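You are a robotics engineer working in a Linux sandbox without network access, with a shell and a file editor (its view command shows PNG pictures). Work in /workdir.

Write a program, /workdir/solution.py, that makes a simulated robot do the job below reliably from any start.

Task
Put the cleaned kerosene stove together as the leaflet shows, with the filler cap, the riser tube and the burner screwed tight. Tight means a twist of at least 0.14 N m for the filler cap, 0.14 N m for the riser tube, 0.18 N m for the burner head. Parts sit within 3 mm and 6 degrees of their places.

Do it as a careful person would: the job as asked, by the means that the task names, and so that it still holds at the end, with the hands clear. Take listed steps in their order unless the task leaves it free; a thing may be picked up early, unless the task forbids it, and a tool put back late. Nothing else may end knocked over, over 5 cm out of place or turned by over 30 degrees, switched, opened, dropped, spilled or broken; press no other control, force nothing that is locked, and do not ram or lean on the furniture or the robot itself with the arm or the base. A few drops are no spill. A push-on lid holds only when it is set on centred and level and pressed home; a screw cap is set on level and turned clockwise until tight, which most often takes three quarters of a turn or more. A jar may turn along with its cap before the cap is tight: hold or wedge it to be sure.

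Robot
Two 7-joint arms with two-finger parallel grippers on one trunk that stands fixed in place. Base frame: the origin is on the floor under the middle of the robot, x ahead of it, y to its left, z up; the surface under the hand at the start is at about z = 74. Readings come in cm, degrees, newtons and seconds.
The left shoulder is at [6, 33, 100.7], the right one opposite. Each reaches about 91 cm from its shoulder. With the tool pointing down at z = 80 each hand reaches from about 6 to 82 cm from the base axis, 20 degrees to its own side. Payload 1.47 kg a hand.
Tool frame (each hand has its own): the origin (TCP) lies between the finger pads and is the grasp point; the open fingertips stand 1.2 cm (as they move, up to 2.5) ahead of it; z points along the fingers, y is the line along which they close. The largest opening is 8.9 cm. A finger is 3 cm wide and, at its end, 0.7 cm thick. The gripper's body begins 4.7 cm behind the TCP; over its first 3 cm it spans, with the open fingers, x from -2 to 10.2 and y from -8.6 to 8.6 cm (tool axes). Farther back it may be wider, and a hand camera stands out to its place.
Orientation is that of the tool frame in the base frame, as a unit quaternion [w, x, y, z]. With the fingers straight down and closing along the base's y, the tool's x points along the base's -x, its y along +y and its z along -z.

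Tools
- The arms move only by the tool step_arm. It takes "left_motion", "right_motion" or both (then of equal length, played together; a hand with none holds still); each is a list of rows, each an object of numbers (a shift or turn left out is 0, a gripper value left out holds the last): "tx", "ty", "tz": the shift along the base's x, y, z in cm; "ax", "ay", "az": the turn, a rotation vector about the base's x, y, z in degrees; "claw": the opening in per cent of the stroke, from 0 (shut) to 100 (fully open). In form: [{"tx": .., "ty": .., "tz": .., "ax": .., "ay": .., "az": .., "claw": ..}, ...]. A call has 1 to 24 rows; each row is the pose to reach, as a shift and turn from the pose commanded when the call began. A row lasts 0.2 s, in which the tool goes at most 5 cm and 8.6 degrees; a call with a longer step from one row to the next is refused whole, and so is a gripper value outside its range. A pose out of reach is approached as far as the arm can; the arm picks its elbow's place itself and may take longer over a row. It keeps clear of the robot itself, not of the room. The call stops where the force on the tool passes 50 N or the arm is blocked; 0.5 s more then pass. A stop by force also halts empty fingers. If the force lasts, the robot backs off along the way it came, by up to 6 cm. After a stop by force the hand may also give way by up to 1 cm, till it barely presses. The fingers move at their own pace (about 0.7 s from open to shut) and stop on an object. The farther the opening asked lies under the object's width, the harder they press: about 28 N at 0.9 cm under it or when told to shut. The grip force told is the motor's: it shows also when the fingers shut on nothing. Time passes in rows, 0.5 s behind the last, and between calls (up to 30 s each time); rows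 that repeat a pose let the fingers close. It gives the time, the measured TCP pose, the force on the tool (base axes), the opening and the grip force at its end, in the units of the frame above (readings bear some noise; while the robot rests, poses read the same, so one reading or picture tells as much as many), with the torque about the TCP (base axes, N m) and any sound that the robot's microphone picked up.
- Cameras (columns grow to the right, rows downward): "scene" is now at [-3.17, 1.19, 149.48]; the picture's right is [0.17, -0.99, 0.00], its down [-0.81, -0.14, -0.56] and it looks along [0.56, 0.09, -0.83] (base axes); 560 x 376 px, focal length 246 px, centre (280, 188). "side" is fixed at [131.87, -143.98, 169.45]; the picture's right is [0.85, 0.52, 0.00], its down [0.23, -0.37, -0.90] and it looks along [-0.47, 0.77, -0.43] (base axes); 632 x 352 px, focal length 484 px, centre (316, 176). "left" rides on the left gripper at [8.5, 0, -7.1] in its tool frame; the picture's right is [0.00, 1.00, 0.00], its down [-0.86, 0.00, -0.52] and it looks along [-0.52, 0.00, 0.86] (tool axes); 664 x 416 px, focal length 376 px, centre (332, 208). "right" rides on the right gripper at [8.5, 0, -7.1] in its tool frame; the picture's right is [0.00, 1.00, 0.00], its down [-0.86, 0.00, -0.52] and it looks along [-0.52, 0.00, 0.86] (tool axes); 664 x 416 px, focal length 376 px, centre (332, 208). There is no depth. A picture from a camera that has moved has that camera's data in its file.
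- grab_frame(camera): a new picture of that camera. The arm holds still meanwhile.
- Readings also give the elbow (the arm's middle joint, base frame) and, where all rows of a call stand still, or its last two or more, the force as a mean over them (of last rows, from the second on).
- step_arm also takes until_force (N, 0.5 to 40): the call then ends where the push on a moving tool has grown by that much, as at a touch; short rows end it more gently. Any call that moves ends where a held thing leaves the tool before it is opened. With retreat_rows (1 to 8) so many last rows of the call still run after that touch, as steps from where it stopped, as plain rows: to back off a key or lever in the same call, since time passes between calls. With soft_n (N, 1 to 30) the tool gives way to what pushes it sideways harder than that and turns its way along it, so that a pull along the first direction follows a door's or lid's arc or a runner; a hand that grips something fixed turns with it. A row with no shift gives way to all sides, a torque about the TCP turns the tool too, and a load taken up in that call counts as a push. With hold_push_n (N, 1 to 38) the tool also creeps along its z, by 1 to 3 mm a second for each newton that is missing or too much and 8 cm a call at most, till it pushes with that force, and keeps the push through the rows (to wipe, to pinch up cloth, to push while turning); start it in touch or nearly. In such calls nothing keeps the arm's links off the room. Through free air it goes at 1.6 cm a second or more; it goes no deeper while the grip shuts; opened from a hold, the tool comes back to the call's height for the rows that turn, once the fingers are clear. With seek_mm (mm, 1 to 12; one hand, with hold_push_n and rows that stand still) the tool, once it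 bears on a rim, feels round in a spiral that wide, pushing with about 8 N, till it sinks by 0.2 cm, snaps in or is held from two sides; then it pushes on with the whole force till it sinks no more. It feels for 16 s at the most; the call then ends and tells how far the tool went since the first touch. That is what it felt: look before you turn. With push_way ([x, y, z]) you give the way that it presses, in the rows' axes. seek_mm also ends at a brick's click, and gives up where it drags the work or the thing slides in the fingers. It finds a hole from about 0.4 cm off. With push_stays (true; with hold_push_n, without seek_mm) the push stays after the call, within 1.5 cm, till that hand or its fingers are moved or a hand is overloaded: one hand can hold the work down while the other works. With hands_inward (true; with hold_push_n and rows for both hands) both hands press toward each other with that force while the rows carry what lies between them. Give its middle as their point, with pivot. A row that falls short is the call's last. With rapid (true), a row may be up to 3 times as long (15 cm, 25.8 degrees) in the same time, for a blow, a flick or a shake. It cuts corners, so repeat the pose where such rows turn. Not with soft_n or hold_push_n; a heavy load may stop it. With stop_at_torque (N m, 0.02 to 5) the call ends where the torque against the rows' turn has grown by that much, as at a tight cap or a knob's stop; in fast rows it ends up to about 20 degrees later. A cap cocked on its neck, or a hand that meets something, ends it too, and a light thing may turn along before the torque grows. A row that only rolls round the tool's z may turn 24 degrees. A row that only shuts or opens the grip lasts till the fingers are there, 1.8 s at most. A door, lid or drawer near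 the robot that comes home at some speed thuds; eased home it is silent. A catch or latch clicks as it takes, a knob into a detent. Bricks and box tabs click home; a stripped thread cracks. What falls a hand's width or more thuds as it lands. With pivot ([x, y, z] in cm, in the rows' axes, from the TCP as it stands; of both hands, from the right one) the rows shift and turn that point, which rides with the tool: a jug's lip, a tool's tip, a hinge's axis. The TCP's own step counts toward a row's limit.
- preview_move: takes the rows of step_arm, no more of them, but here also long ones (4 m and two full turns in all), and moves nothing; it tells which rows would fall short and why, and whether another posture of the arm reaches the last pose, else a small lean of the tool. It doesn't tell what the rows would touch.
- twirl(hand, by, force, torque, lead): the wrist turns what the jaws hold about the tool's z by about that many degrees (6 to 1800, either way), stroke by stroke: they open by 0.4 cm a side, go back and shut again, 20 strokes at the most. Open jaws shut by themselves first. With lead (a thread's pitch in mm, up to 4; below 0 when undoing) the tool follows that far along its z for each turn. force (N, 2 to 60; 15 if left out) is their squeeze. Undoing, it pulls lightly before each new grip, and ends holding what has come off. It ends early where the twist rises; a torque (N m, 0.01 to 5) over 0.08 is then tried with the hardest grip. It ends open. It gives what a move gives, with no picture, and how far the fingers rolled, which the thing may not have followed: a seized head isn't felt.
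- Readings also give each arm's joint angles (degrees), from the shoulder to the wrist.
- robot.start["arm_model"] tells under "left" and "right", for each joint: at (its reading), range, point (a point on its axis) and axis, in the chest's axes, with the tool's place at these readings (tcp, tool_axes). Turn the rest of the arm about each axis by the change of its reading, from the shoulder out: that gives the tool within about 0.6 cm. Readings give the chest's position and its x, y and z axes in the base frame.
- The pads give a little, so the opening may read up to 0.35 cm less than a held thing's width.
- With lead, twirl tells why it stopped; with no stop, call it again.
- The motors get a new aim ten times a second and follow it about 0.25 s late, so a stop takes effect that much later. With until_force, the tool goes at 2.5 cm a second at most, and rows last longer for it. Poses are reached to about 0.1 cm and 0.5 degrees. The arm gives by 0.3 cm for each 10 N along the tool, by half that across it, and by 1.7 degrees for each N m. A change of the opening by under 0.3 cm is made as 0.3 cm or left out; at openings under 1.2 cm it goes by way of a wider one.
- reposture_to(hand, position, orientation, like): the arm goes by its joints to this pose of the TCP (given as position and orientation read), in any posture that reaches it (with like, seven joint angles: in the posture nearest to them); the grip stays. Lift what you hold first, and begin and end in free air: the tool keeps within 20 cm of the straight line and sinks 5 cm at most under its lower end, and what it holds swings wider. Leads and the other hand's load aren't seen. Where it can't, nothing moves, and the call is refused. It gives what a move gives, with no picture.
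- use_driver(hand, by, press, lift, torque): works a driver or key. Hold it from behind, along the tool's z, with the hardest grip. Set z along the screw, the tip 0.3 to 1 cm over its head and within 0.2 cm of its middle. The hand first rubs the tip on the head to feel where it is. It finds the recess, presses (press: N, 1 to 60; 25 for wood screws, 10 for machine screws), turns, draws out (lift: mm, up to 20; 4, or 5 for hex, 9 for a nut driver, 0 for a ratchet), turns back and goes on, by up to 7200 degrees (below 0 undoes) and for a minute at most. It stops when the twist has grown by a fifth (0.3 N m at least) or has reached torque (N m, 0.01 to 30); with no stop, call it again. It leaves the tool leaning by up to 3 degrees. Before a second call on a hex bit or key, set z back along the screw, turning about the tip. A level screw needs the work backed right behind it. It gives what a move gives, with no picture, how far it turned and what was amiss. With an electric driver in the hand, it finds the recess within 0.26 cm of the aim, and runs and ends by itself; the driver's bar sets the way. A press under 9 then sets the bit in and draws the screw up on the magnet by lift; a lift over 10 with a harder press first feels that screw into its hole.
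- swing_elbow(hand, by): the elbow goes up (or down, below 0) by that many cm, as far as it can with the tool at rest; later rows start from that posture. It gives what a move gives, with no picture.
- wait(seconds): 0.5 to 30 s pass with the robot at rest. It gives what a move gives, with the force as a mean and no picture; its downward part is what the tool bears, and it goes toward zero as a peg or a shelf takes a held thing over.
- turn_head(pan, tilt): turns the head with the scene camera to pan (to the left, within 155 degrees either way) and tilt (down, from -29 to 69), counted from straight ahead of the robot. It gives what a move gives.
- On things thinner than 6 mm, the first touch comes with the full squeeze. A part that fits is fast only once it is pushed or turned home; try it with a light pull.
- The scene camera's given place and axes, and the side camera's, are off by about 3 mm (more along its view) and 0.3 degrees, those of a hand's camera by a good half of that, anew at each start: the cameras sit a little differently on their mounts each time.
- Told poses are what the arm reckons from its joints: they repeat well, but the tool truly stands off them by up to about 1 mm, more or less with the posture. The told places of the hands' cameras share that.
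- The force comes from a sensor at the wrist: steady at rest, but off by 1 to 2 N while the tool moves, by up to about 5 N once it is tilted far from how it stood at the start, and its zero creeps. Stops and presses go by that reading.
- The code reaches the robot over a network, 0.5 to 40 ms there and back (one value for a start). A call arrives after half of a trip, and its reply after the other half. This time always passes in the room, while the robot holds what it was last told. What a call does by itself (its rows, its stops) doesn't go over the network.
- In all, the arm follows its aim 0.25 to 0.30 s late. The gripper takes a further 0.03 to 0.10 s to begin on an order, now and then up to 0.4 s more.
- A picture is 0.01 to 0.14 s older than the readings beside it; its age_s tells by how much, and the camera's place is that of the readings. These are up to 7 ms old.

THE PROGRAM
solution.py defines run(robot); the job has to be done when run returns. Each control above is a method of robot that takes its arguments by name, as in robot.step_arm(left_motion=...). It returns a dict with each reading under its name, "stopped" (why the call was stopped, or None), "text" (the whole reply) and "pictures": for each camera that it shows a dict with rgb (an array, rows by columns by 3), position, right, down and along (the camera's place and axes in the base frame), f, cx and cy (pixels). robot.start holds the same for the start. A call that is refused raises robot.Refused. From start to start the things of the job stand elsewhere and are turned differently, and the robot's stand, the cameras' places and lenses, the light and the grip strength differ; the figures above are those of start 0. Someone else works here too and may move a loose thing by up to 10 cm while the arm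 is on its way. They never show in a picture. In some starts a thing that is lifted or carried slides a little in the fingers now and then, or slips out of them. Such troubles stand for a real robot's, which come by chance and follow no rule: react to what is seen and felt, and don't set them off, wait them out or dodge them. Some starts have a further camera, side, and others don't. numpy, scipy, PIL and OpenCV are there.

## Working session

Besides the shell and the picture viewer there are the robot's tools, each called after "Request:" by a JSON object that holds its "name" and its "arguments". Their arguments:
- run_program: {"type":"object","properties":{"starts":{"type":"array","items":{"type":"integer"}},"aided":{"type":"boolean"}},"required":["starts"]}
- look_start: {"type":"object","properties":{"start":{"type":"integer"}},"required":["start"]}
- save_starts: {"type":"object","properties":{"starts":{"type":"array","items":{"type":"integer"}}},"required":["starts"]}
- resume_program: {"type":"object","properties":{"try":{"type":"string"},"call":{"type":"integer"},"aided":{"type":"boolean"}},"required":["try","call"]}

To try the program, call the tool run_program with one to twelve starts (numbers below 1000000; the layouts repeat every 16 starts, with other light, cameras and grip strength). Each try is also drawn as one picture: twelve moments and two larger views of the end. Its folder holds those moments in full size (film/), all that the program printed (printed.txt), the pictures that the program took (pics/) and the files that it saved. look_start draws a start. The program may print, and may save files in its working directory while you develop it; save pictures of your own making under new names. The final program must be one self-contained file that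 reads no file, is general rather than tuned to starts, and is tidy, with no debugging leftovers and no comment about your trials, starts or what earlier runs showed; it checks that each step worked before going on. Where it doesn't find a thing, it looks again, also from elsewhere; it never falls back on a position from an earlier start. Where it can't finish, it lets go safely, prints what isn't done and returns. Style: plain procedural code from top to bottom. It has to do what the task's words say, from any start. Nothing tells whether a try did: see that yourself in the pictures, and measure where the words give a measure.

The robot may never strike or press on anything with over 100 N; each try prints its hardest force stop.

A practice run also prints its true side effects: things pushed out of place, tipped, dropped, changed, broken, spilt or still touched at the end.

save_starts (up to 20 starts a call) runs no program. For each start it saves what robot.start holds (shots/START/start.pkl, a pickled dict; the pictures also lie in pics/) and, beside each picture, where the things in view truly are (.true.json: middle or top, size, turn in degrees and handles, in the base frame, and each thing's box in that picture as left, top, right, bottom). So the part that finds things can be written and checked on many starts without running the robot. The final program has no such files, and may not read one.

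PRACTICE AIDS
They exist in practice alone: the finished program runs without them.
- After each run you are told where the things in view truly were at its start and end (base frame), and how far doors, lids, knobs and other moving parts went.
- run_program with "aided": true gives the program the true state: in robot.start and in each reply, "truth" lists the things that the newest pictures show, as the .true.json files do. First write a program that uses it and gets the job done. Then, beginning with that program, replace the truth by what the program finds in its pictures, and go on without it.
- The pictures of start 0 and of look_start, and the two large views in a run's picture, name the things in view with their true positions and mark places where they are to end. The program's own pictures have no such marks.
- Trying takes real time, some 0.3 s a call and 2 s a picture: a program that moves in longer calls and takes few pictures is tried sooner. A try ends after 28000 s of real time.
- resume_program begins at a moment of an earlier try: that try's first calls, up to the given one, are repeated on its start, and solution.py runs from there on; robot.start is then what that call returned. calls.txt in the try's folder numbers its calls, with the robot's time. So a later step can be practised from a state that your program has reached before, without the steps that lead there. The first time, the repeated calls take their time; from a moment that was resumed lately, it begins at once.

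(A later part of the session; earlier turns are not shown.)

View /workdir/runs/040_start206/film.png

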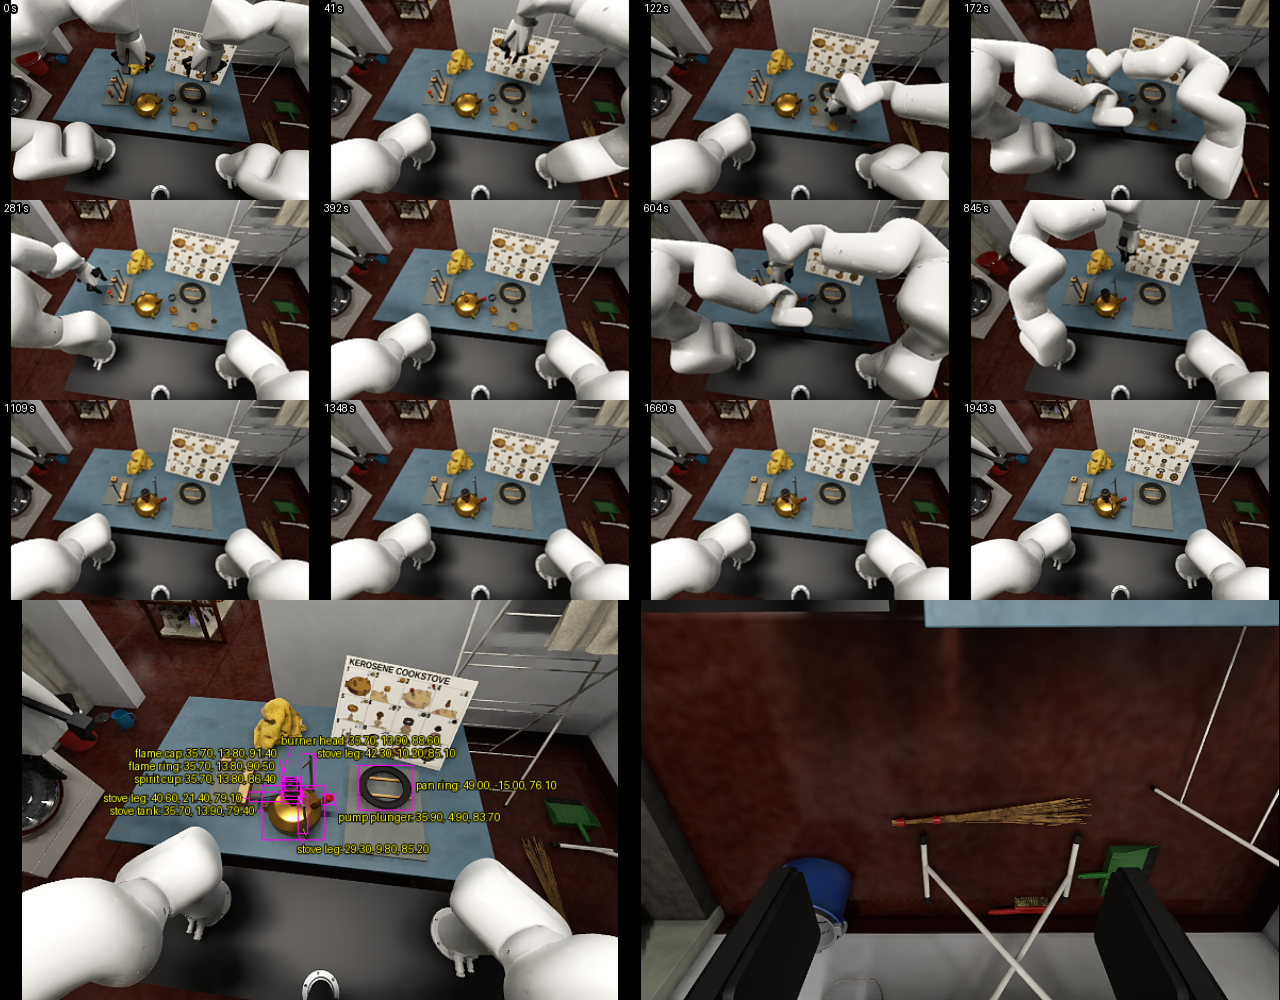

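```bash
cd /workdir; ls; wc -l src/*.py; cat dev/build.sh; cat src/55_survey.py
```

```text
dev
pics
runs
shots
solution.py
src
start0
tmp
    19 src/00_head.py
   104 src/10_geom.py
   109 src/20_shapes.py
   142 src/30_fit.py
   241 src/35_search.py
   158 src/40_arms.py
    43 src/45_camera.py
   259 src/50_travel.py
   230 src/55_survey.py
   148 src/57_fallen.py
   353 src/60_grasp.py
    57 src/65_nudge.py
   256 src/70_mount.py
    71 src/80_run.py
  2190 total
#!/bin/bash
# usage: build.sh [dev files appended]; with none, the logging lines are stripped
cd /workdir; python3 - "$@" <<'P'
import glob,sys,re
s='\n\n\n'.join(open(f).read().strip('\n') for f in sorted(glob.glob('src/*.py'))+['dev/'+a for a in sys.argv[1:]])+'\n'
if not sys.argv[1:]:
    s=re.sub(r'(?m)^ +(log|note|checkpoint)\(.*\n','',s)
open('solution.py','w').write(s)
compile(s,'solution.py','exec')
P
# ------------------------------------------------------------ finding things

STATIONS = {'right': [(44, -33, 90, 12), (34, -18, 0, 22), (44, 0, -80, 15), (55, -14, 140, 22)],
            'left': [(48, 42, -90, 12), (36, 26, 0, 22), (46, 8, 80, 15), (57, 30, -140, 22)]}
SMALL = ('filler cap', 'spirit cup', 'burner head', 'riser tube', 'flame cap', 'flame ring', 'pump plunger')
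TOP = np.mgrid[16:84:0.8, -56:62:0.8].reshape(2, -1).T
STAND = np.mgrid[4:16:0.8, -24:24:0.8].reshape(2, -1).T   # the robot's plate between its arms, which is level with the table
SURE, FOUND, LIKELY = 0.5, 0.35, 0.3   # merits of a sighting


def centre_of(name):
    return apply(POSES[name], middle(kind(name)))


def near(centre, radius):
    spots = np.mgrid[-radius:radius + 0.1:0.6, -radius:radius + 0.1:0.6].reshape(2, -1).T
    return spots[np.linalg.norm(spots, axis=1) <= radius] + centre[:2]


def vacant(name, spots):
    """The spots that no other thing is known to take up."""
    others = [apply(T, POINTS[kind(thing)]) for thing, T in POSES.items() if thing != name]
    points = np.vstack([p[(p[:, 2] > TABLE + PLATE + 0.3) & (p[:, 2] < TABLE + 6)] for p in others])
    spots = spots[cKDTree(points[:, :2]).query(spots, distance_upper_bound=1)[0] > 0.7]
    return spots[cKDTree(STATE['clutter'][:, :2]).query(spots, distance_upper_bound=2)[0] > 1.5]


def find_clutter(views, least):
    """Points that fill the large, light things which are no part of the stove, such as the leaflet.

    Those that cover less than least cm2 are left out.
    """
    grid = np.mgrid[30:105:2, -70:70:2, TABLE + 0.5:TABLE + 29:2].transpose(1, 2, 3, 0)
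    seen, empty = np.zeros((2, *grid.shape[:3]), bool)
    for view in views:
        maps = cues_at(view, 1, np.indices(view['fresh'].shape)[::-1])
        light = (maps[..., BRASS] > 0.5) | (maps[..., DARK] < np.median(maps[..., DARK][maps[..., PLAIN] > 0]) - 0.7)
        light = cv2.morphologyEx(np.float32(light), cv2.MORPH_CLOSE, np.ones((25, 25)))
        u = project(view, grid)[0]
        plain = cues_at(view, 1, np.moveaxis(u, -1, 0))[..., PLAIN] > 0
        seen |= plain
        empty |= plain & (sample(light, u) < 0.5)
    feet = grid[:, :, 0]
    stove = cKDTree(np.vstack([apply(T, POINTS[kind(name)])[:, :2] for name, T in POSES.items()]))
    footprint = ndimage.binary_opening((seen & ~empty)[..., 0] & (stove.query(feet[..., :2])[0] > 3), np.ones((3, 3)))
    labels = ndimage.label(footprint)[0]
    footprint &= 4 * np.bincount(labels.ravel())[labels] >= least
    return np.r_[grid[footprint[..., None] & ~empty], NOTHING]


def overview(hand):
    """Pictures of the hand's half of the table from high above it, from other places each time."""
    engage(hand)
    aside = rot(Z, 130 * STATE['surveys']) @ X * 6 * (STATE['surveys'] > 0)
    views = []
    for (x, y, azimuth, slant), opening in zip(STATIONS[hand], (STROKE, 6.5, 4.0, STROKE)):
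        go(hand, camera_pose(hand, aside + (x, y, TABLE), azimuth, slant, 45), opening)
        views.append(look(hand))
    return views


def record(name, T):
    """Takes T as a thing's pose. The parts that are on the tank go along with it."""
    if name == 'tank' and name in POSES:
        change = T @ np.linalg.inv(POSES[name])
        POSES.update({part: change @ POSES[part] for part in STATE['mounted']})
    POSES[name] = T


def find(name, views, spots):
    """Finds a thing near one of the spots. A doubtful sighting counts only till there is a better one."""
    T, merit = candidates(name, views, spots)[0]
    if merit > LIKELY or name not in (*POSES, 'tank', 'rack'):
        record(name, T)
        note(name, merit)


def find_all(views):
    """Finds all that is not on the stove yet. The board, which is hard to tell from the table, is sought round the pan ring."""
    find('rack', views, TOP)
    if not ('tank' in POSES and find_stove(views)):
        find('tank', views, TOP)
    if not {'tank', 'rack'} <= POSES.keys():
        raise Trouble('the tank and the rack were not both found')
    if 'pan ring' not in STATE['taken']:
        find('pan ring', views, TOP)
        find('board', views, near(centre_of('pan ring'), 19))
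        find('pan ring', views, near(centre_of('pan ring'), 2))
    POSES.update({leg: POSES['rack'] @ slot for leg, slot in zip(LEGS, RACK_SLOTS) if leg not in STATE['taken']})
    STATE['clutter'] = find_clutter(views, 160)
    for name in SMALL:
        if name not in STATE['mounted']:
            find(name, views, vacant(name, TOP))
    STATE['clutter'] = find_clutter(views, 36)


def survey():
    """Looks over the whole table with both hands and finds the things on it."""
    views = []
    for hand in HANDS:
        views += overview(hand)
        if not STATE['surveys']:
            calibrate(hand, views[-4:])
    STATE['surveys'] += 1
    find_all(views)
    STATE['overview'] = [{**view, 'cues': {}} for view in views]


def among(name, views):
    """The views with all the things that may hide the named one."""
    but = (name, *PLATES, *(STATE[hand]['load'] for hand in HANDS))
    others = [(SHAPES[kind(thing)], T) for thing, T in POSES.items() if thing not in but]
    return [{**view, 'hiders': view['hiders'] + others} for view in views]


def viewpoints(hand, name):
    """Two tool poses from which the hand sees a thing from different sides, and their merit, which is -9 if there are none."""
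    range_, slant = {'pan ring': (32, 30), 'leg': (30, 45), 'tank': (34, 25)}.get(kind(name), (22, 35))
    tree, poses, azimuth = surroundings(hand), {}, heading(tool(hand)[:3, 0])
    opening = gap(hand) if STATE[hand]['load'] else STROKE
    for aside in range(-180, 180, 30):
        for cost, (farther, flatter) in enumerate(((0, 0), (5, -10), (0, 15), (11, -20), (8, 20), (0, 30), (18, -25), (28, -25))):
            T = camera_pose(hand, centre_of(name), azimuth + aside, slant + flatter, range_ + farther)
            merit = ease(hand, T, [opening], tree) if room_at(hand, T, opening, tree) > 2.2 else None
            if merit is not None:
                poses[aside] = (merit - cost / 8, T)
                break
    pairs = [(poses[a][0] + poses[b][0] - abs(a) / 1000 - abs(abs(a - b) - 90) / 100, a, b)
             for a in poses for b in poses if 0 < abs(a - b) <= 150]
    merit, *sides = max(pairs, default=[-9])
    return merit, [poses[aside][1] for aside in sides]


def look_at(name):
    """Two pictures of a thing from different sides, taken by the hand that is best placed."""
    plans = {hand: viewpoints(hand, name) for hand in HANDS}
    hand = max(HANDS, key=lambda hand: plans[hand][0] + 0.3 * (hand == STATE['engaged']))
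    if not plans[hand][1]:
        raise Trouble('neither hand can look at the %s' % name)
    engage(hand)
    views = []
    for T in plans[hand][1]:
        go(hand, T, None if STATE[hand]['load'] else STROKE)
        views.append(look(hand))
    return views


def best_fit(shape, starts, views, spread, reach):
    """The best of the fits from several starting poses, of which the first is more likely than the others."""
    fits = [fit(shape, T, views, spread, reach) for T in starts]
    return fits[np.argmax([support + 0.05 * (k == 0) for k, (_, support) in enumerate(fits)])]


def polish(name, T, views, steps, spread, reach=(4, 2.5, 2)):
    """Fits a part from T and from poses shifted by the steps either way, since thin walls have edges close together."""
    starts = [T] + [shift(side * step) @ T for step in steps for side in (1, -1)]
    return best_fit(SHAPES[kind(name)], starts, views, spread, reach)


def refit(name, T, views):
    """Fits a part that does not lie on the ground, allowing that it sits higher than was thought, or askew."""
    ups = [T @ shift(0, 0, up) for up in (0, 0.5, 1.1)]
    lean = min(10, 60 / np.ptp(SHAPES[kind(name)]['V'], axis=0).max())
    starts = ups + [ups[1] @ turn(rot(Z, a) @ X, lean) for a in range(0, 360, 90)]
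    spread = [0.25, 0.25, 0.3, lean / 2, lean / 2, 0.01 if name in PROFILES else 3]
    return best_fit(SHAPES[kind(name)], starts, among(name, views), spread, (8, 4, 2.5, 2))


def propped(name):
    """Whether a part was last seen in the rack or on the stove."""
    return name in STATE['fallen'] or (abs(POSES[name][2, 2]) > 0.9 if name in LEGS else centre_of(name)[2] > TABLE + 6)


def sight(name):
    """Finds a loose part anew: where it was last seen, then round there, then on the whole table."""
    for _ in range(4):
        if name in STATE['lost']:
            recover(name)
        views, before = look_at(name), centre_of(name)
        T, merit = refit(name, POSES[name], views) if propped(name) else candidates(kind(name), views, near(before, 1.8))[0]
        if merit < (LIKELY if propped(name) else SURE):
            T, merit = max(candidates(kind(name), views, vacant(name, near(before, 14)))[:1] + [(T, merit)], key=lambda f: f[1])
        if merit > LIKELY:
            POSES[name] = T
        if merit > LIKELY and abs(T[2, 2]) < 0.995:
            POSES[name] = polish(name, T, among(name, views), 0.3 * np.eye(3), [0.3] * 3 + [3] * 3)[0]
        if wrong_way_round(name, POSES[name], views):
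            POSES[name] = reversed_cap(POSES[name])
        if name in STATE['fallen']:
            POSES[name] = settled(name, POSES[name])
        note(name, merit)
        moved = np.linalg.norm(centre_of(name) - before)
        if merit > LIKELY and moved < 0.5 or merit > 0.42 and moved < 3:
            return
        if merit <= LIKELY and name in STATE['taken']:
            STATE['fallen'].setdefault(name, ([POSES[name]], POSES[name]))
            STATE['lost'].add(name)
        elif merit <= LIKELY:
            survey()
    raise Trouble('the %s was not found' % name)


def stove_shape(but=None):
    """One mesh of the tank and the parts that sit firmly on it, but for the named one."""
    firm = ['tank'] + [name for name in STATE['mounted'] if name in SMALL and name != but]
    return mesh(*[(apply(np.linalg.inv(POSES['tank']) @ POSES[name], V), F) for name in firm for V, F in SOLIDS[name]])


def find_stove(views, but=None):
    """Fits the stove, without the named part, to the views. Returns whether they show it there."""
    loose = [(SHAPES[kind(name)], POSES[name]) for name in STATE['mounted'] if name not in SMALL or name == but]
    level = frame(rot(Z, heading(POSES['tank'][:3, 0])), [*POSES['tank'][:2, 3], TABLE])
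    T, support = best_fit(stove_shape(but), [level @ turn(Z, a) for a in (0, 6, -6, 12, -12)],
                          [{**view, 'hiders': view['hiders'] + loose} for view in views], [0.4, 0.4, 0.1, 0.05, 0.05, 3], (8, 4, 2.5, 2))
    if support > 0.25:
        record('tank', T)
    note('tank', support)
    return support > 0.25


def seek_stove():
    """Looks for the tank round where it was last seen."""
    for _ in range(2):
        views = look_at('tank')
        T, merit = candidates('tank', views, near(centre_of('tank'), 13))[0]
        if merit > 0.2:
            record('tank', T)
        if find_stove(views):
            return
    raise Trouble('the tank was not found')
```

```bash
cd /workdir; cat src/57_fallen.py; cat src/80_run.py
```

```text
# -------------------------------------------------------------- fallen parts


def relief(name):
    """A function that gives, over any points, the height of the top of all known things but the named one."""
    def cells(points):
        return tuple(np.clip((points[..., k] + 100) / 0.6, 0, 399).astype(int) for k in (0, 1))

    points, heights = things(name), np.full((400, 400), TABLE)
    np.maximum.at(heights, cells(points), points[:, 2])
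    return lambda points: heights[cells(points)]


def changes(view, before):
    """The view with only those pixels fresh that differ from the earlier one by more than the exposure does."""
    pixels = np.moveaxis(np.indices(view['fresh'].shape)[::-1], 0, -1)
    old = sample(before['rgb'], project(before, on_level(view, pixels, TABLE))[0])
    gain = np.median((view['rgb'] + 1) / (old + 1), (0, 1))
    new, old = np.log(view['rgb'] + 80), np.log(np.minimum(old * gain, 255) + 80)
    beyond = np.maximum(new - cv2.dilate(old, np.ones((3, 3))), cv2.erode(old, np.ones((3, 3))) - new).max(2)
    return {**view, 'again': True, 'fresh': cv2.dilate(np.float32(cv2.blur(beyond, (3, 3)) > 0.04), np.ones((7, 7)))}


def look_again(before):
    """Takes a picture from the same place as an earlier one, to see what has changed."""
    engage(before['hand'])
    go(before['hand'], before['tool'], before['gap'])
    return changes(look(before['hand']), before)


def unexplained(name, view):
    """The view without the edges of all other known things."""
    fresh = np.ones_like(view['fresh'])
    for thing in POSES.keys() - {name}:
        front = [hider for hider in among(thing, [view])[0]['hiders'] if hider[1] is not POSES[name]]
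        columns, rows = np.int32(outline({**view, 'hiders': front}, SHAPES[kind(thing)], POSES[thing], 1.5)[1] + 0.5).T
        fresh[rows, columns] = 0
    return {**view, 'fresh': view['fresh'] * cv2.erode(fresh, np.ones((5, 5))), 'cues': {}}


def climb(name, views, centres, rotations, rounds):
    """Lets many poses of a thing's middle climb, each on its own, to likelier ones, and drops the worst round by round.

    Returns the poses that are left and differ, the best first.
    """
    chance, size = np.random.default_rng(0), np.ptp(SHAPES[name]['V'], axis=0).max()
    for count, tries, width, blur in rounds:
        change = chance.normal(0, width, (count, tries, 6)) * np.repeat([0.5, 1.6 / size], 3)
        change[:, 0] = 0
        centres = (centres[:count, None] + change[..., :3]).reshape(-1, 3)
        rotations = np.repeat(rotations[:count], tries, 0) @ Rotation.from_rotvec(change[..., 3:].reshape(-1, 3)).as_matrix()
        if name == 'leg':
            centres[:, 2] = np.maximum(centres[:, 2], TABLE - 0.3 - ((SHAPES[name]['V'] - middle(name)) @ rotations[:, 2].T).min(0))
        score = likeness(name, views, centres, rotations, blur, 1 + (blur > 2)).reshape(count, tries)
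        best = (np.argmax(score, 1) + tries * np.arange(count))[np.argsort(-score.max(1))]
        centres, rotations = centres[best], rotations[best]
    found, axes = [], [2] if name in PROFILES else [0, 2]
    for centre, R in zip(centres, rotations):
        T = frame(R, centre - R @ middle(name))
        if all(distance(T, P)[0] > 1 or max(angle(R[:, k], P[:3, k]) for k in axes) > 20 for P in found):
            found.append(T)
    return found


def tumbled(name, views, spots):
    """Likely poses of a part that lies where it was thought to, or near one of the spots, on or against things and turned in any way."""
    shape, chance, top = kind(name), np.random.default_rng(), relief(name)
    blur = 3 if name in SMALL else 6
    centres, rotations, scores = [], [], []
    for R in Rotation.random(400, random_state=chance).as_matrix():
        there = np.c_[spots[chance.choice(len(spots), 400)], np.zeros(400)]
        points = (POINTS[shape][::1 + len(POINTS[shape]) // 100] - middle(shape)) @ R.T
        there[:, 2] = (top(points + there[:, None]) - points[:, 2]).max(1) - 0.2
        centres, rotations = centres + [there], rotations + [np.broadcast_to(R, (400, 3, 3))]
        scores.append(likeness(shape, views, there, rotations[-1], blur, 2))
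    order = np.argsort(-np.concatenate(scores))
    found = [POSES[name]]
    found += climb(shape, views, np.vstack(centres)[order], np.vstack(rotations)[order],
                   [(2000, 15, 1.5, blur), (1000, 20, 1, 3), (500, 30, 0.7, 3), (250, 40, 0.5, 2), (120, 50, 0.35, 1)])
    if name in LEGS:
        ways = np.array([T @ shift(0, 0, 9.5) @ turn(X, flip) @ turn(Z, roll) @ shift(0, 0, slide - 9.5)
                         for T in found[:5] for flip in (0, 180) for roll in range(0, 360, 30) for slide in (-3, -1.5, 0, 1.5, 3)])
        found = climb(shape, views, (ways @ [*middle(shape), 1])[:, :3], ways[:, :3, :3],
                      [(len(ways), 30, 0.7, 2), (len(ways) // 2, 40, 0.5, 2), (60, 100, 0.3, 1), (40, 100, 0.2, 1)])
    return found[:8]


def locate(name, views, spot):
    """The likeliest pose of a part that fell over the spot, and its merit. It may lie anywhere on the ground, or propped up near by.

    Any straight edge looks much like a leg, so a leg must also show as a change in the pictures that were taken twice.
    """
    shape, views, found = kind(name), [unexplained(name, view) for view in views], []
    telling = [view for view in views if 'again' in view or name not in LEGS]
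    flat = [T for T, _ in candidates(shape, telling, np.r_[TOP, STAND])]
    for k, T in enumerate(flat + tumbled(name, views, near(spot, 14 if name in SMALL else 20))):
        if name.endswith('ring') and T[2, 2] < 0:
            T = T @ shift(2 * middle(shape)) @ turn(X, 180)
        T, support = fit(SHAPES[shape], T, among(name, views), [0.4] * 3 + [6] * 3, (6, 3, 2))
        like, told = (likeness(shape, some, apply(T, middle(shape))[None], T[None, :3, :3], 1)[0] for some in (views, telling))
        like = min(like, 1.5 * told)
        log('   guess', k < len(flat), apply(T, middle(shape)), T[:3, 2], round(support, 2), round(like, 2), round(told, 2))
        found.append((T, np.sqrt(support * max(like, 0)) + 0.03 * (k < len(flat))))
    return max(found, key=lambda f: f[1])


def recover(name):
    """Finds a part that has fallen: back where it was, on its seat, or elsewhere, which a closer look then has to bear out."""
    sources, left = STATE['fallen'][name]
    points = apply(left, POINTS[kind(name)])
    POSES[name] = shift(0, 0, min((relief(name)(points) - points[:, 2]).max(), 0)) @ left
    spot, views = centre_of(name), look_at(name)
    T, merit = max((refit(name, T, views) for T in (*sources, rest_on_seat(name))), key=lambda f: f[1])
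    if merit < FOUND:
        views += [look_again(view) for view in STATE['overview']]
        for _ in range(3):
            T, merit = locate(name, views, spot)
            if merit < 0.2 or np.linalg.norm(apply(T, middle(kind(name))) - centre_of(name)) < 1:
                break
            POSES[name] = T
            views += look_at(name)
    if merit < LIKELY:
        raise Trouble('the %s was not found' % name)
    POSES[name] = T
    STATE['lost'].remove(name)


def settled(name, T):
    """The pose of a part at rest on the ground, if it all but lies so; else T, raised a little if it dips into the ground."""
    spot, points = apply(T, middle(kind(name)))[:2], POINTS[kind(name)]
    for rest in rests(kind(name)):
        P = laid(name, spot, swing(T[:3, :3] @ rest[2], Z) @ T[:3, :3])
        if np.abs(apply(P, points) - apply(T, points)).max() < 0.45:
            return P
    return shift(0, 0, np.clip(laid(name, spot, T[:3, :3])[2, 3] - T[2, 3], 0, 0.3)) @ T


def reversed_cap(T):
    return T @ shift(0, 0, 1.45) @ turn(X, 180)


def wrong_way_round(name, T, views):
    """Whether the views show the hole of a fallen filler cap at its other end, which its outline does not tell."""
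    def hole_shown(P):
        open_to = [view for view in views if angle(P[:3, 3] - view['T'][:3, 3], P[:3, 2]) < 78]
        return fit(SHAPES['filler hole'], P, open_to, [0.1] * 3 + [1] * 3, (4, 2, 2))[1] or 0.33

    return name == 'filler cap' and name in STATE['fallen'] and hole_shown(reversed_cap(T)) > hole_shown(T)
# ------------------------------------------------------------------- the job


def free_hands():
    """Lays down what the hands hold and lets go of the tank."""
    for hand in HANDS:
        if STATE[hand]['holds tank']:
            park(other(hand))
            release_tank(hand)
        if STATE[hand]['load']:
            lay_down(hand, places_to_lay(STATE[hand]['load']))


def persist(step, *arguments, tries=7):
    """Does a step, again and again if there is trouble. Returns the last trouble, or None once it has worked.

    The hands are freed before the first try and every third one.
    A fit or a search that has nothing to go by ends in a ValueError or an IndexError.
    """
    for attempt in range(tries):
        try:
            if attempt % 3 == 0 or any(STATE[hand]['holds tank'] for hand in HANDS):
                free_hands()
            step(*arguments)
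            return None
        except (Trouble, STATE['robot'].Refused, ValueError, IndexError) as trouble:
            print('Trouble: %s.' % trouble)
            log('TROUBLE', trouble)
            last = trouble
    return last


def assemble(left):
    """Mounts the parts in order and strikes each off the list. A leg that will not go on may wait for the other legs."""
    postponed = set()
    while left:
        name = left[0]
        if not persist(mount, name):
            left.remove(name)
        elif name in LEGS and left[1] in LEGS and name not in postponed:
            postponed.add(name)
            left.insert(-1, left.pop(0))
        else:
            return


def clear_hands():
    """Parks the hands. A load that could not be laid down elsewhere is first lowered straight down till it touches."""
    for hand in HANDS:
        if STATE[hand]['load']:
            lowest = apply(tool(hand) @ STATE[hand]['grip'], POINTS[kind(STATE[hand]['load'])])[:, 2].min()
            move(hand, shift(0, 0, TABLE - 0.5 - lowest) @ tool(hand), 1.0, until_force=3)
            let_go(hand)
    for hand in HANDS:
        park(hand)


def run(robot):
    STATE.update(robot=robot, now=robot.start, clutter=NOTHING, surveys=0, engaged='right',
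                 mounted=[], taken=set(), fallen={}, lost=set(), tried=Counter())
    for hand in HANDS:
        STATE[hand] = {'bias': np.eye(4), 'mount': TOLD_MOUNT[hand], 'sent': told_pose(hand), 'missed': [],
                       'load': None, 'holds tank': False}
    for hand in HANDS:
        move(hand, shift(0, 0, max(0, 108 - tool(hand)[2, 3])) @ tool(hand))
    left = list(ORDER)
    if not persist(survey, tries=4):
        checkpoint('surveyed')
        assemble(left)
    persist(clear_hands, tries=3)
    print('Not done: %s.' % ', '.join(left) if left else 'The stove is put together.')
```

```bash
cd /workdir; ls runs | tail -14; ls runs/040_start199 | head -20; tail -60 runs/040_start199/log.txt | cut -c1-170; cat dev/show.py
```

```text
039_start8
039_start9
040_start198
040_start199
040_start200
040_start201
040_start202
040_start203
040_start204
040_start205
040_start206
040_start207
040_start208
040_start209
calls.txt
cp_done_filler_cap.pkl
cp_put_filler_cap.pkl
cp_surveyed.pkl
film
film.png
log.txt
pics
printed.txt
solution.py
v005.pkl
v008.pkl
v011.pkl
v014.pkl
v017.pkl
v020.pkl
v023.pkl
v026.pkl
v028.pkl
v030.pkl
282 look right
   guess True [27.46 58.42 75.08] [-0.63  0.76  0.15] 0.06 0.06 0.06
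   guess True [26.79 55.89 74.96] [-0.69 -0.71  0.11] 0.06 0.06 0.06
   guess True [27.52 55.49 75.15] [0.88 0.47 0.09] 0.05 0.07 0.07
   guess True [26.57 58.32 75.01] [ 0.58 -0.8   0.11] 0.04 0.08 0.08
   guess True [24.38 57.3  75.14] [ 0.99 -0.06  0.11] 0.03 0.08 0.08
   guess False [59.67 42.39 78.25] [ 0.02 -0.    1.  ] 0.01 -0.01 -0.0
   guess False [49.57 36.4  96.14] [-0.66  0.27 -0.7 ] 0.01 0.09 0.09
   guess False [49.31 36.18 95.96] [-0.68 -0.16 -0.71] 0.02 0.08 0.08
   guess False [58.32 43.09 95.23] [ 0.49 -0.73  0.47] 0.05 0.08 0.08
   guess False [49.55 37.08 95.99] [-0.64 -0.46 -0.61] 0.03 0.08 0.08
   guess False [65.31 42.86 79.52] [ 0.21  0.4  -0.89] 0.07 0.08 0.08
   guess False [65.86 43.73 80.61] [0.38 0.35 0.86] 0.07 0.07 0.07
   guess False [45.98 37.64 92.83] [ 0.75 -0.22  0.63] 0.02 0.07 0.07
TROUBLE the pump plunger was not found
283 repo r  p[ 24.16 -51.93 112.03] f[-0.6  1.   0.7] m[-0.15 -0.09  0.  ] g8.88/0 
284 repo l  p[ 60.86  40.4  101.02] f[ 0.  -0.2 -1. ] m[ 0.01 -0.02  0.  ] g8.88/0 
285 look left
286 repo l  p[62.95 44.1  95.76] f[ 0.  -0.6 -0.6] m[ 0.09  0.   -0.01] g8.88/0 
287 step l  p[62.91 44.1  89.8 ] f[-0.1 -0.8 -0.6] m[ 0.13 -0.02 -0.01] g8.88/0 
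288 look left
289 step l  p[62.91 44.11 95.82] f[-0.5 -0.5 -0.4] m[ 0.08 -0.07  0.  ] g8.88/0 
290 repo l  p[ 47.99  38.48 108.42] f[-0.5 -0.6 -1.1] m[ 0.05 -0.09  0.02] g8.88/0 
291 look left
292 repo l  p[ 45.71  25.88 107.3 ] f[ 0.1 -0.6 -1.2] m[ 0.1  -0.02  0.01] g8.88/0 
293 step l  p[ 45.71  25.89 107.29] f[ 0.1 -0.5 -1.3] m[ 0.08 -0.02  0.01] g6.47/0 
294 look left
295 repo l  p[ 47.13  13.27 108.2 ] f[ 0.4 -1.2 -0.2] m[0.21 0.05 0.02] g6.47/0 
296 step l  p[ 47.13  13.26 108.21] f[ 0.1 -1.  -0.3] m[0.18 0.01 0.02] g4.00/0 
297 look left
298 repo l  p[ 49.83  23.84 107.25] f[-0.6 -0.9 -0.7] m[ 0.13 -0.08 -0.01] g4.00/0 
299 step l  p[ 49.83  23.85 107.25] f[-0.2 -0.8 -0.6] m[ 0.12 -0.03 -0.02] g8.88/0 
300 look left
301 repo l  p[ 24.06  51.92 111.94] f[ 0.  -0.4 -0.6] m[ 0.08 -0.01  0.01] g8.88/0 
302 repo r  p[ 43.83 -29.62 108.7 ] f[-0.4  1.4  0.7] m[-0.22 -0.06 -0.01] g8.88/0 
303 look right
304 repo r  p[ 43.51 -17.88 107.55] f[-0.4  1.5  0.5] m[-0.19 -0.06 -0.03] g8.88/0 
305 step r  p[ 43.52 -17.8  107.54] f[-0.4  1.2  0.5] m[-0.16 -0.06 -0.02] g6.47/0 
306 look right
307 repo r  p[ 45.06  -5.18 108.49] f[-0.1  1.2  0.5] m[-0.16 -0.03  0.  ] g6.47/0 
308 step r  p[ 45.05  -5.19 108.48] f[-0.5  1.2  0.7] m[-0.12 -0.08  0.02] g4.00/0 
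309 look right
310 repo r  p[ 47.84  -7.97 107.56] f[-0.4  1.6  0.6] m[-0.23 -0.08  0.02] g4.00/0 
311 step r  p[ 47.85  -7.96 107.56] f[-0.2  1.4  0.4] m[-0.21 -0.04  0.02] g8.88/0 
312 look right
   guess True [27.08 58.65 75.02] [-0.65  0.76  0.07] 0.06 0.08 0.08
   guess True [27.16 55.44 75.09] [0.82 0.56 0.1 ] 0.05 0.05 0.05
   guess True [27.64 57.04 74.77] [-0.55  0.83  0.06] 0.05 0.05 0.05
   guess True [26.37 57.21 75.07] [ 0.9  -0.42  0.09] 0.04 0.06 0.06
   guess True [24.24 57.81 75.1 ] [0.99 0.01 0.1 ] 0.02 0.07 0.07
   guess False [59.74 42.35 78.31] [ 0.   -0.01  1.  ] 0.01 0.0 0.0
   guess False [50.13 36.46 96.75] [-0.63  0.34 -0.7 ] 0.01 0.06 0.06
   guess False [65.78 43.62 80.37] [0.39 0.3  0.87] 0.09 0.09 0.09
   guess False [49.74 36.01 96.32] [-0.7  -0.27 -0.67] 0.02 0.07 0.07
   guess False [46.95 35.56 93.82] [0.71 0.36 0.6 ] 0.03 0.05 0.05
   guess False [48.77 36.42 95.58] [-0.62 -0.42 -0.67] 0.02 0.08 0.08
   guess False [50.86 36.92 97.34] [-0.69 -0.26 -0.67] 0.02 0.07 0.07
   guess False [66.86 44.88 81.53] [0.13 0.15 0.98] 0.05 0.06 0.06
TROUBLE the pump plunger was not found
313 repo r  p[ 24.18 -52.01 112.02] f[-0.3  1.   0.2] m[-0.14 -0.06  0.  ] g8.88/0 
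exec(open('/workdir/dev/data.py').read())
run=glob.glob('/workdir/runs/'+sys.argv[1]+'*')[0]; ims=[];lab=[]
for a in sys.argv[2:]:
    k,*rest=a.split(':'); v,poses,load=pickle.load(open(f'{run}/v{int(k):03d}.pkl','rb'))
    v['rgb']=cv2.imdecode(v['rgb'],1).astype(np.float32); fing=[(finger_shape(v['gap']),v['tool']),(knuckle_shape(v['gap']),v['tool'])]
    items=[(SHAPES[kind(n)],T) for n,T in poses.items() if inside(v,project(v,apply(T,POINTS[kind(n)]))[0]).any()]
    v['hiders']=fing; v['fresh']=np.ones_like(v['rgb'][...,0]); v['mutual']=True
    if rest and rest[0]=='raw': items=[]; rest=rest[1:]
    if rest:
        c=np.array(eval(rest[0]),float); ims.append(overlay(v,items,c=c[:2],half=(c[2],c[2]*.75),scale=520/2/c[2],spacing=4))
    else: ims.append(overlay(v,items,c=np.array([332,208.]),half=(277,208),scale=520/2/277,spacing=5))
    lab.append(k)
sheet(ims,3,'/workdir/tmp/a.png',lab)
```

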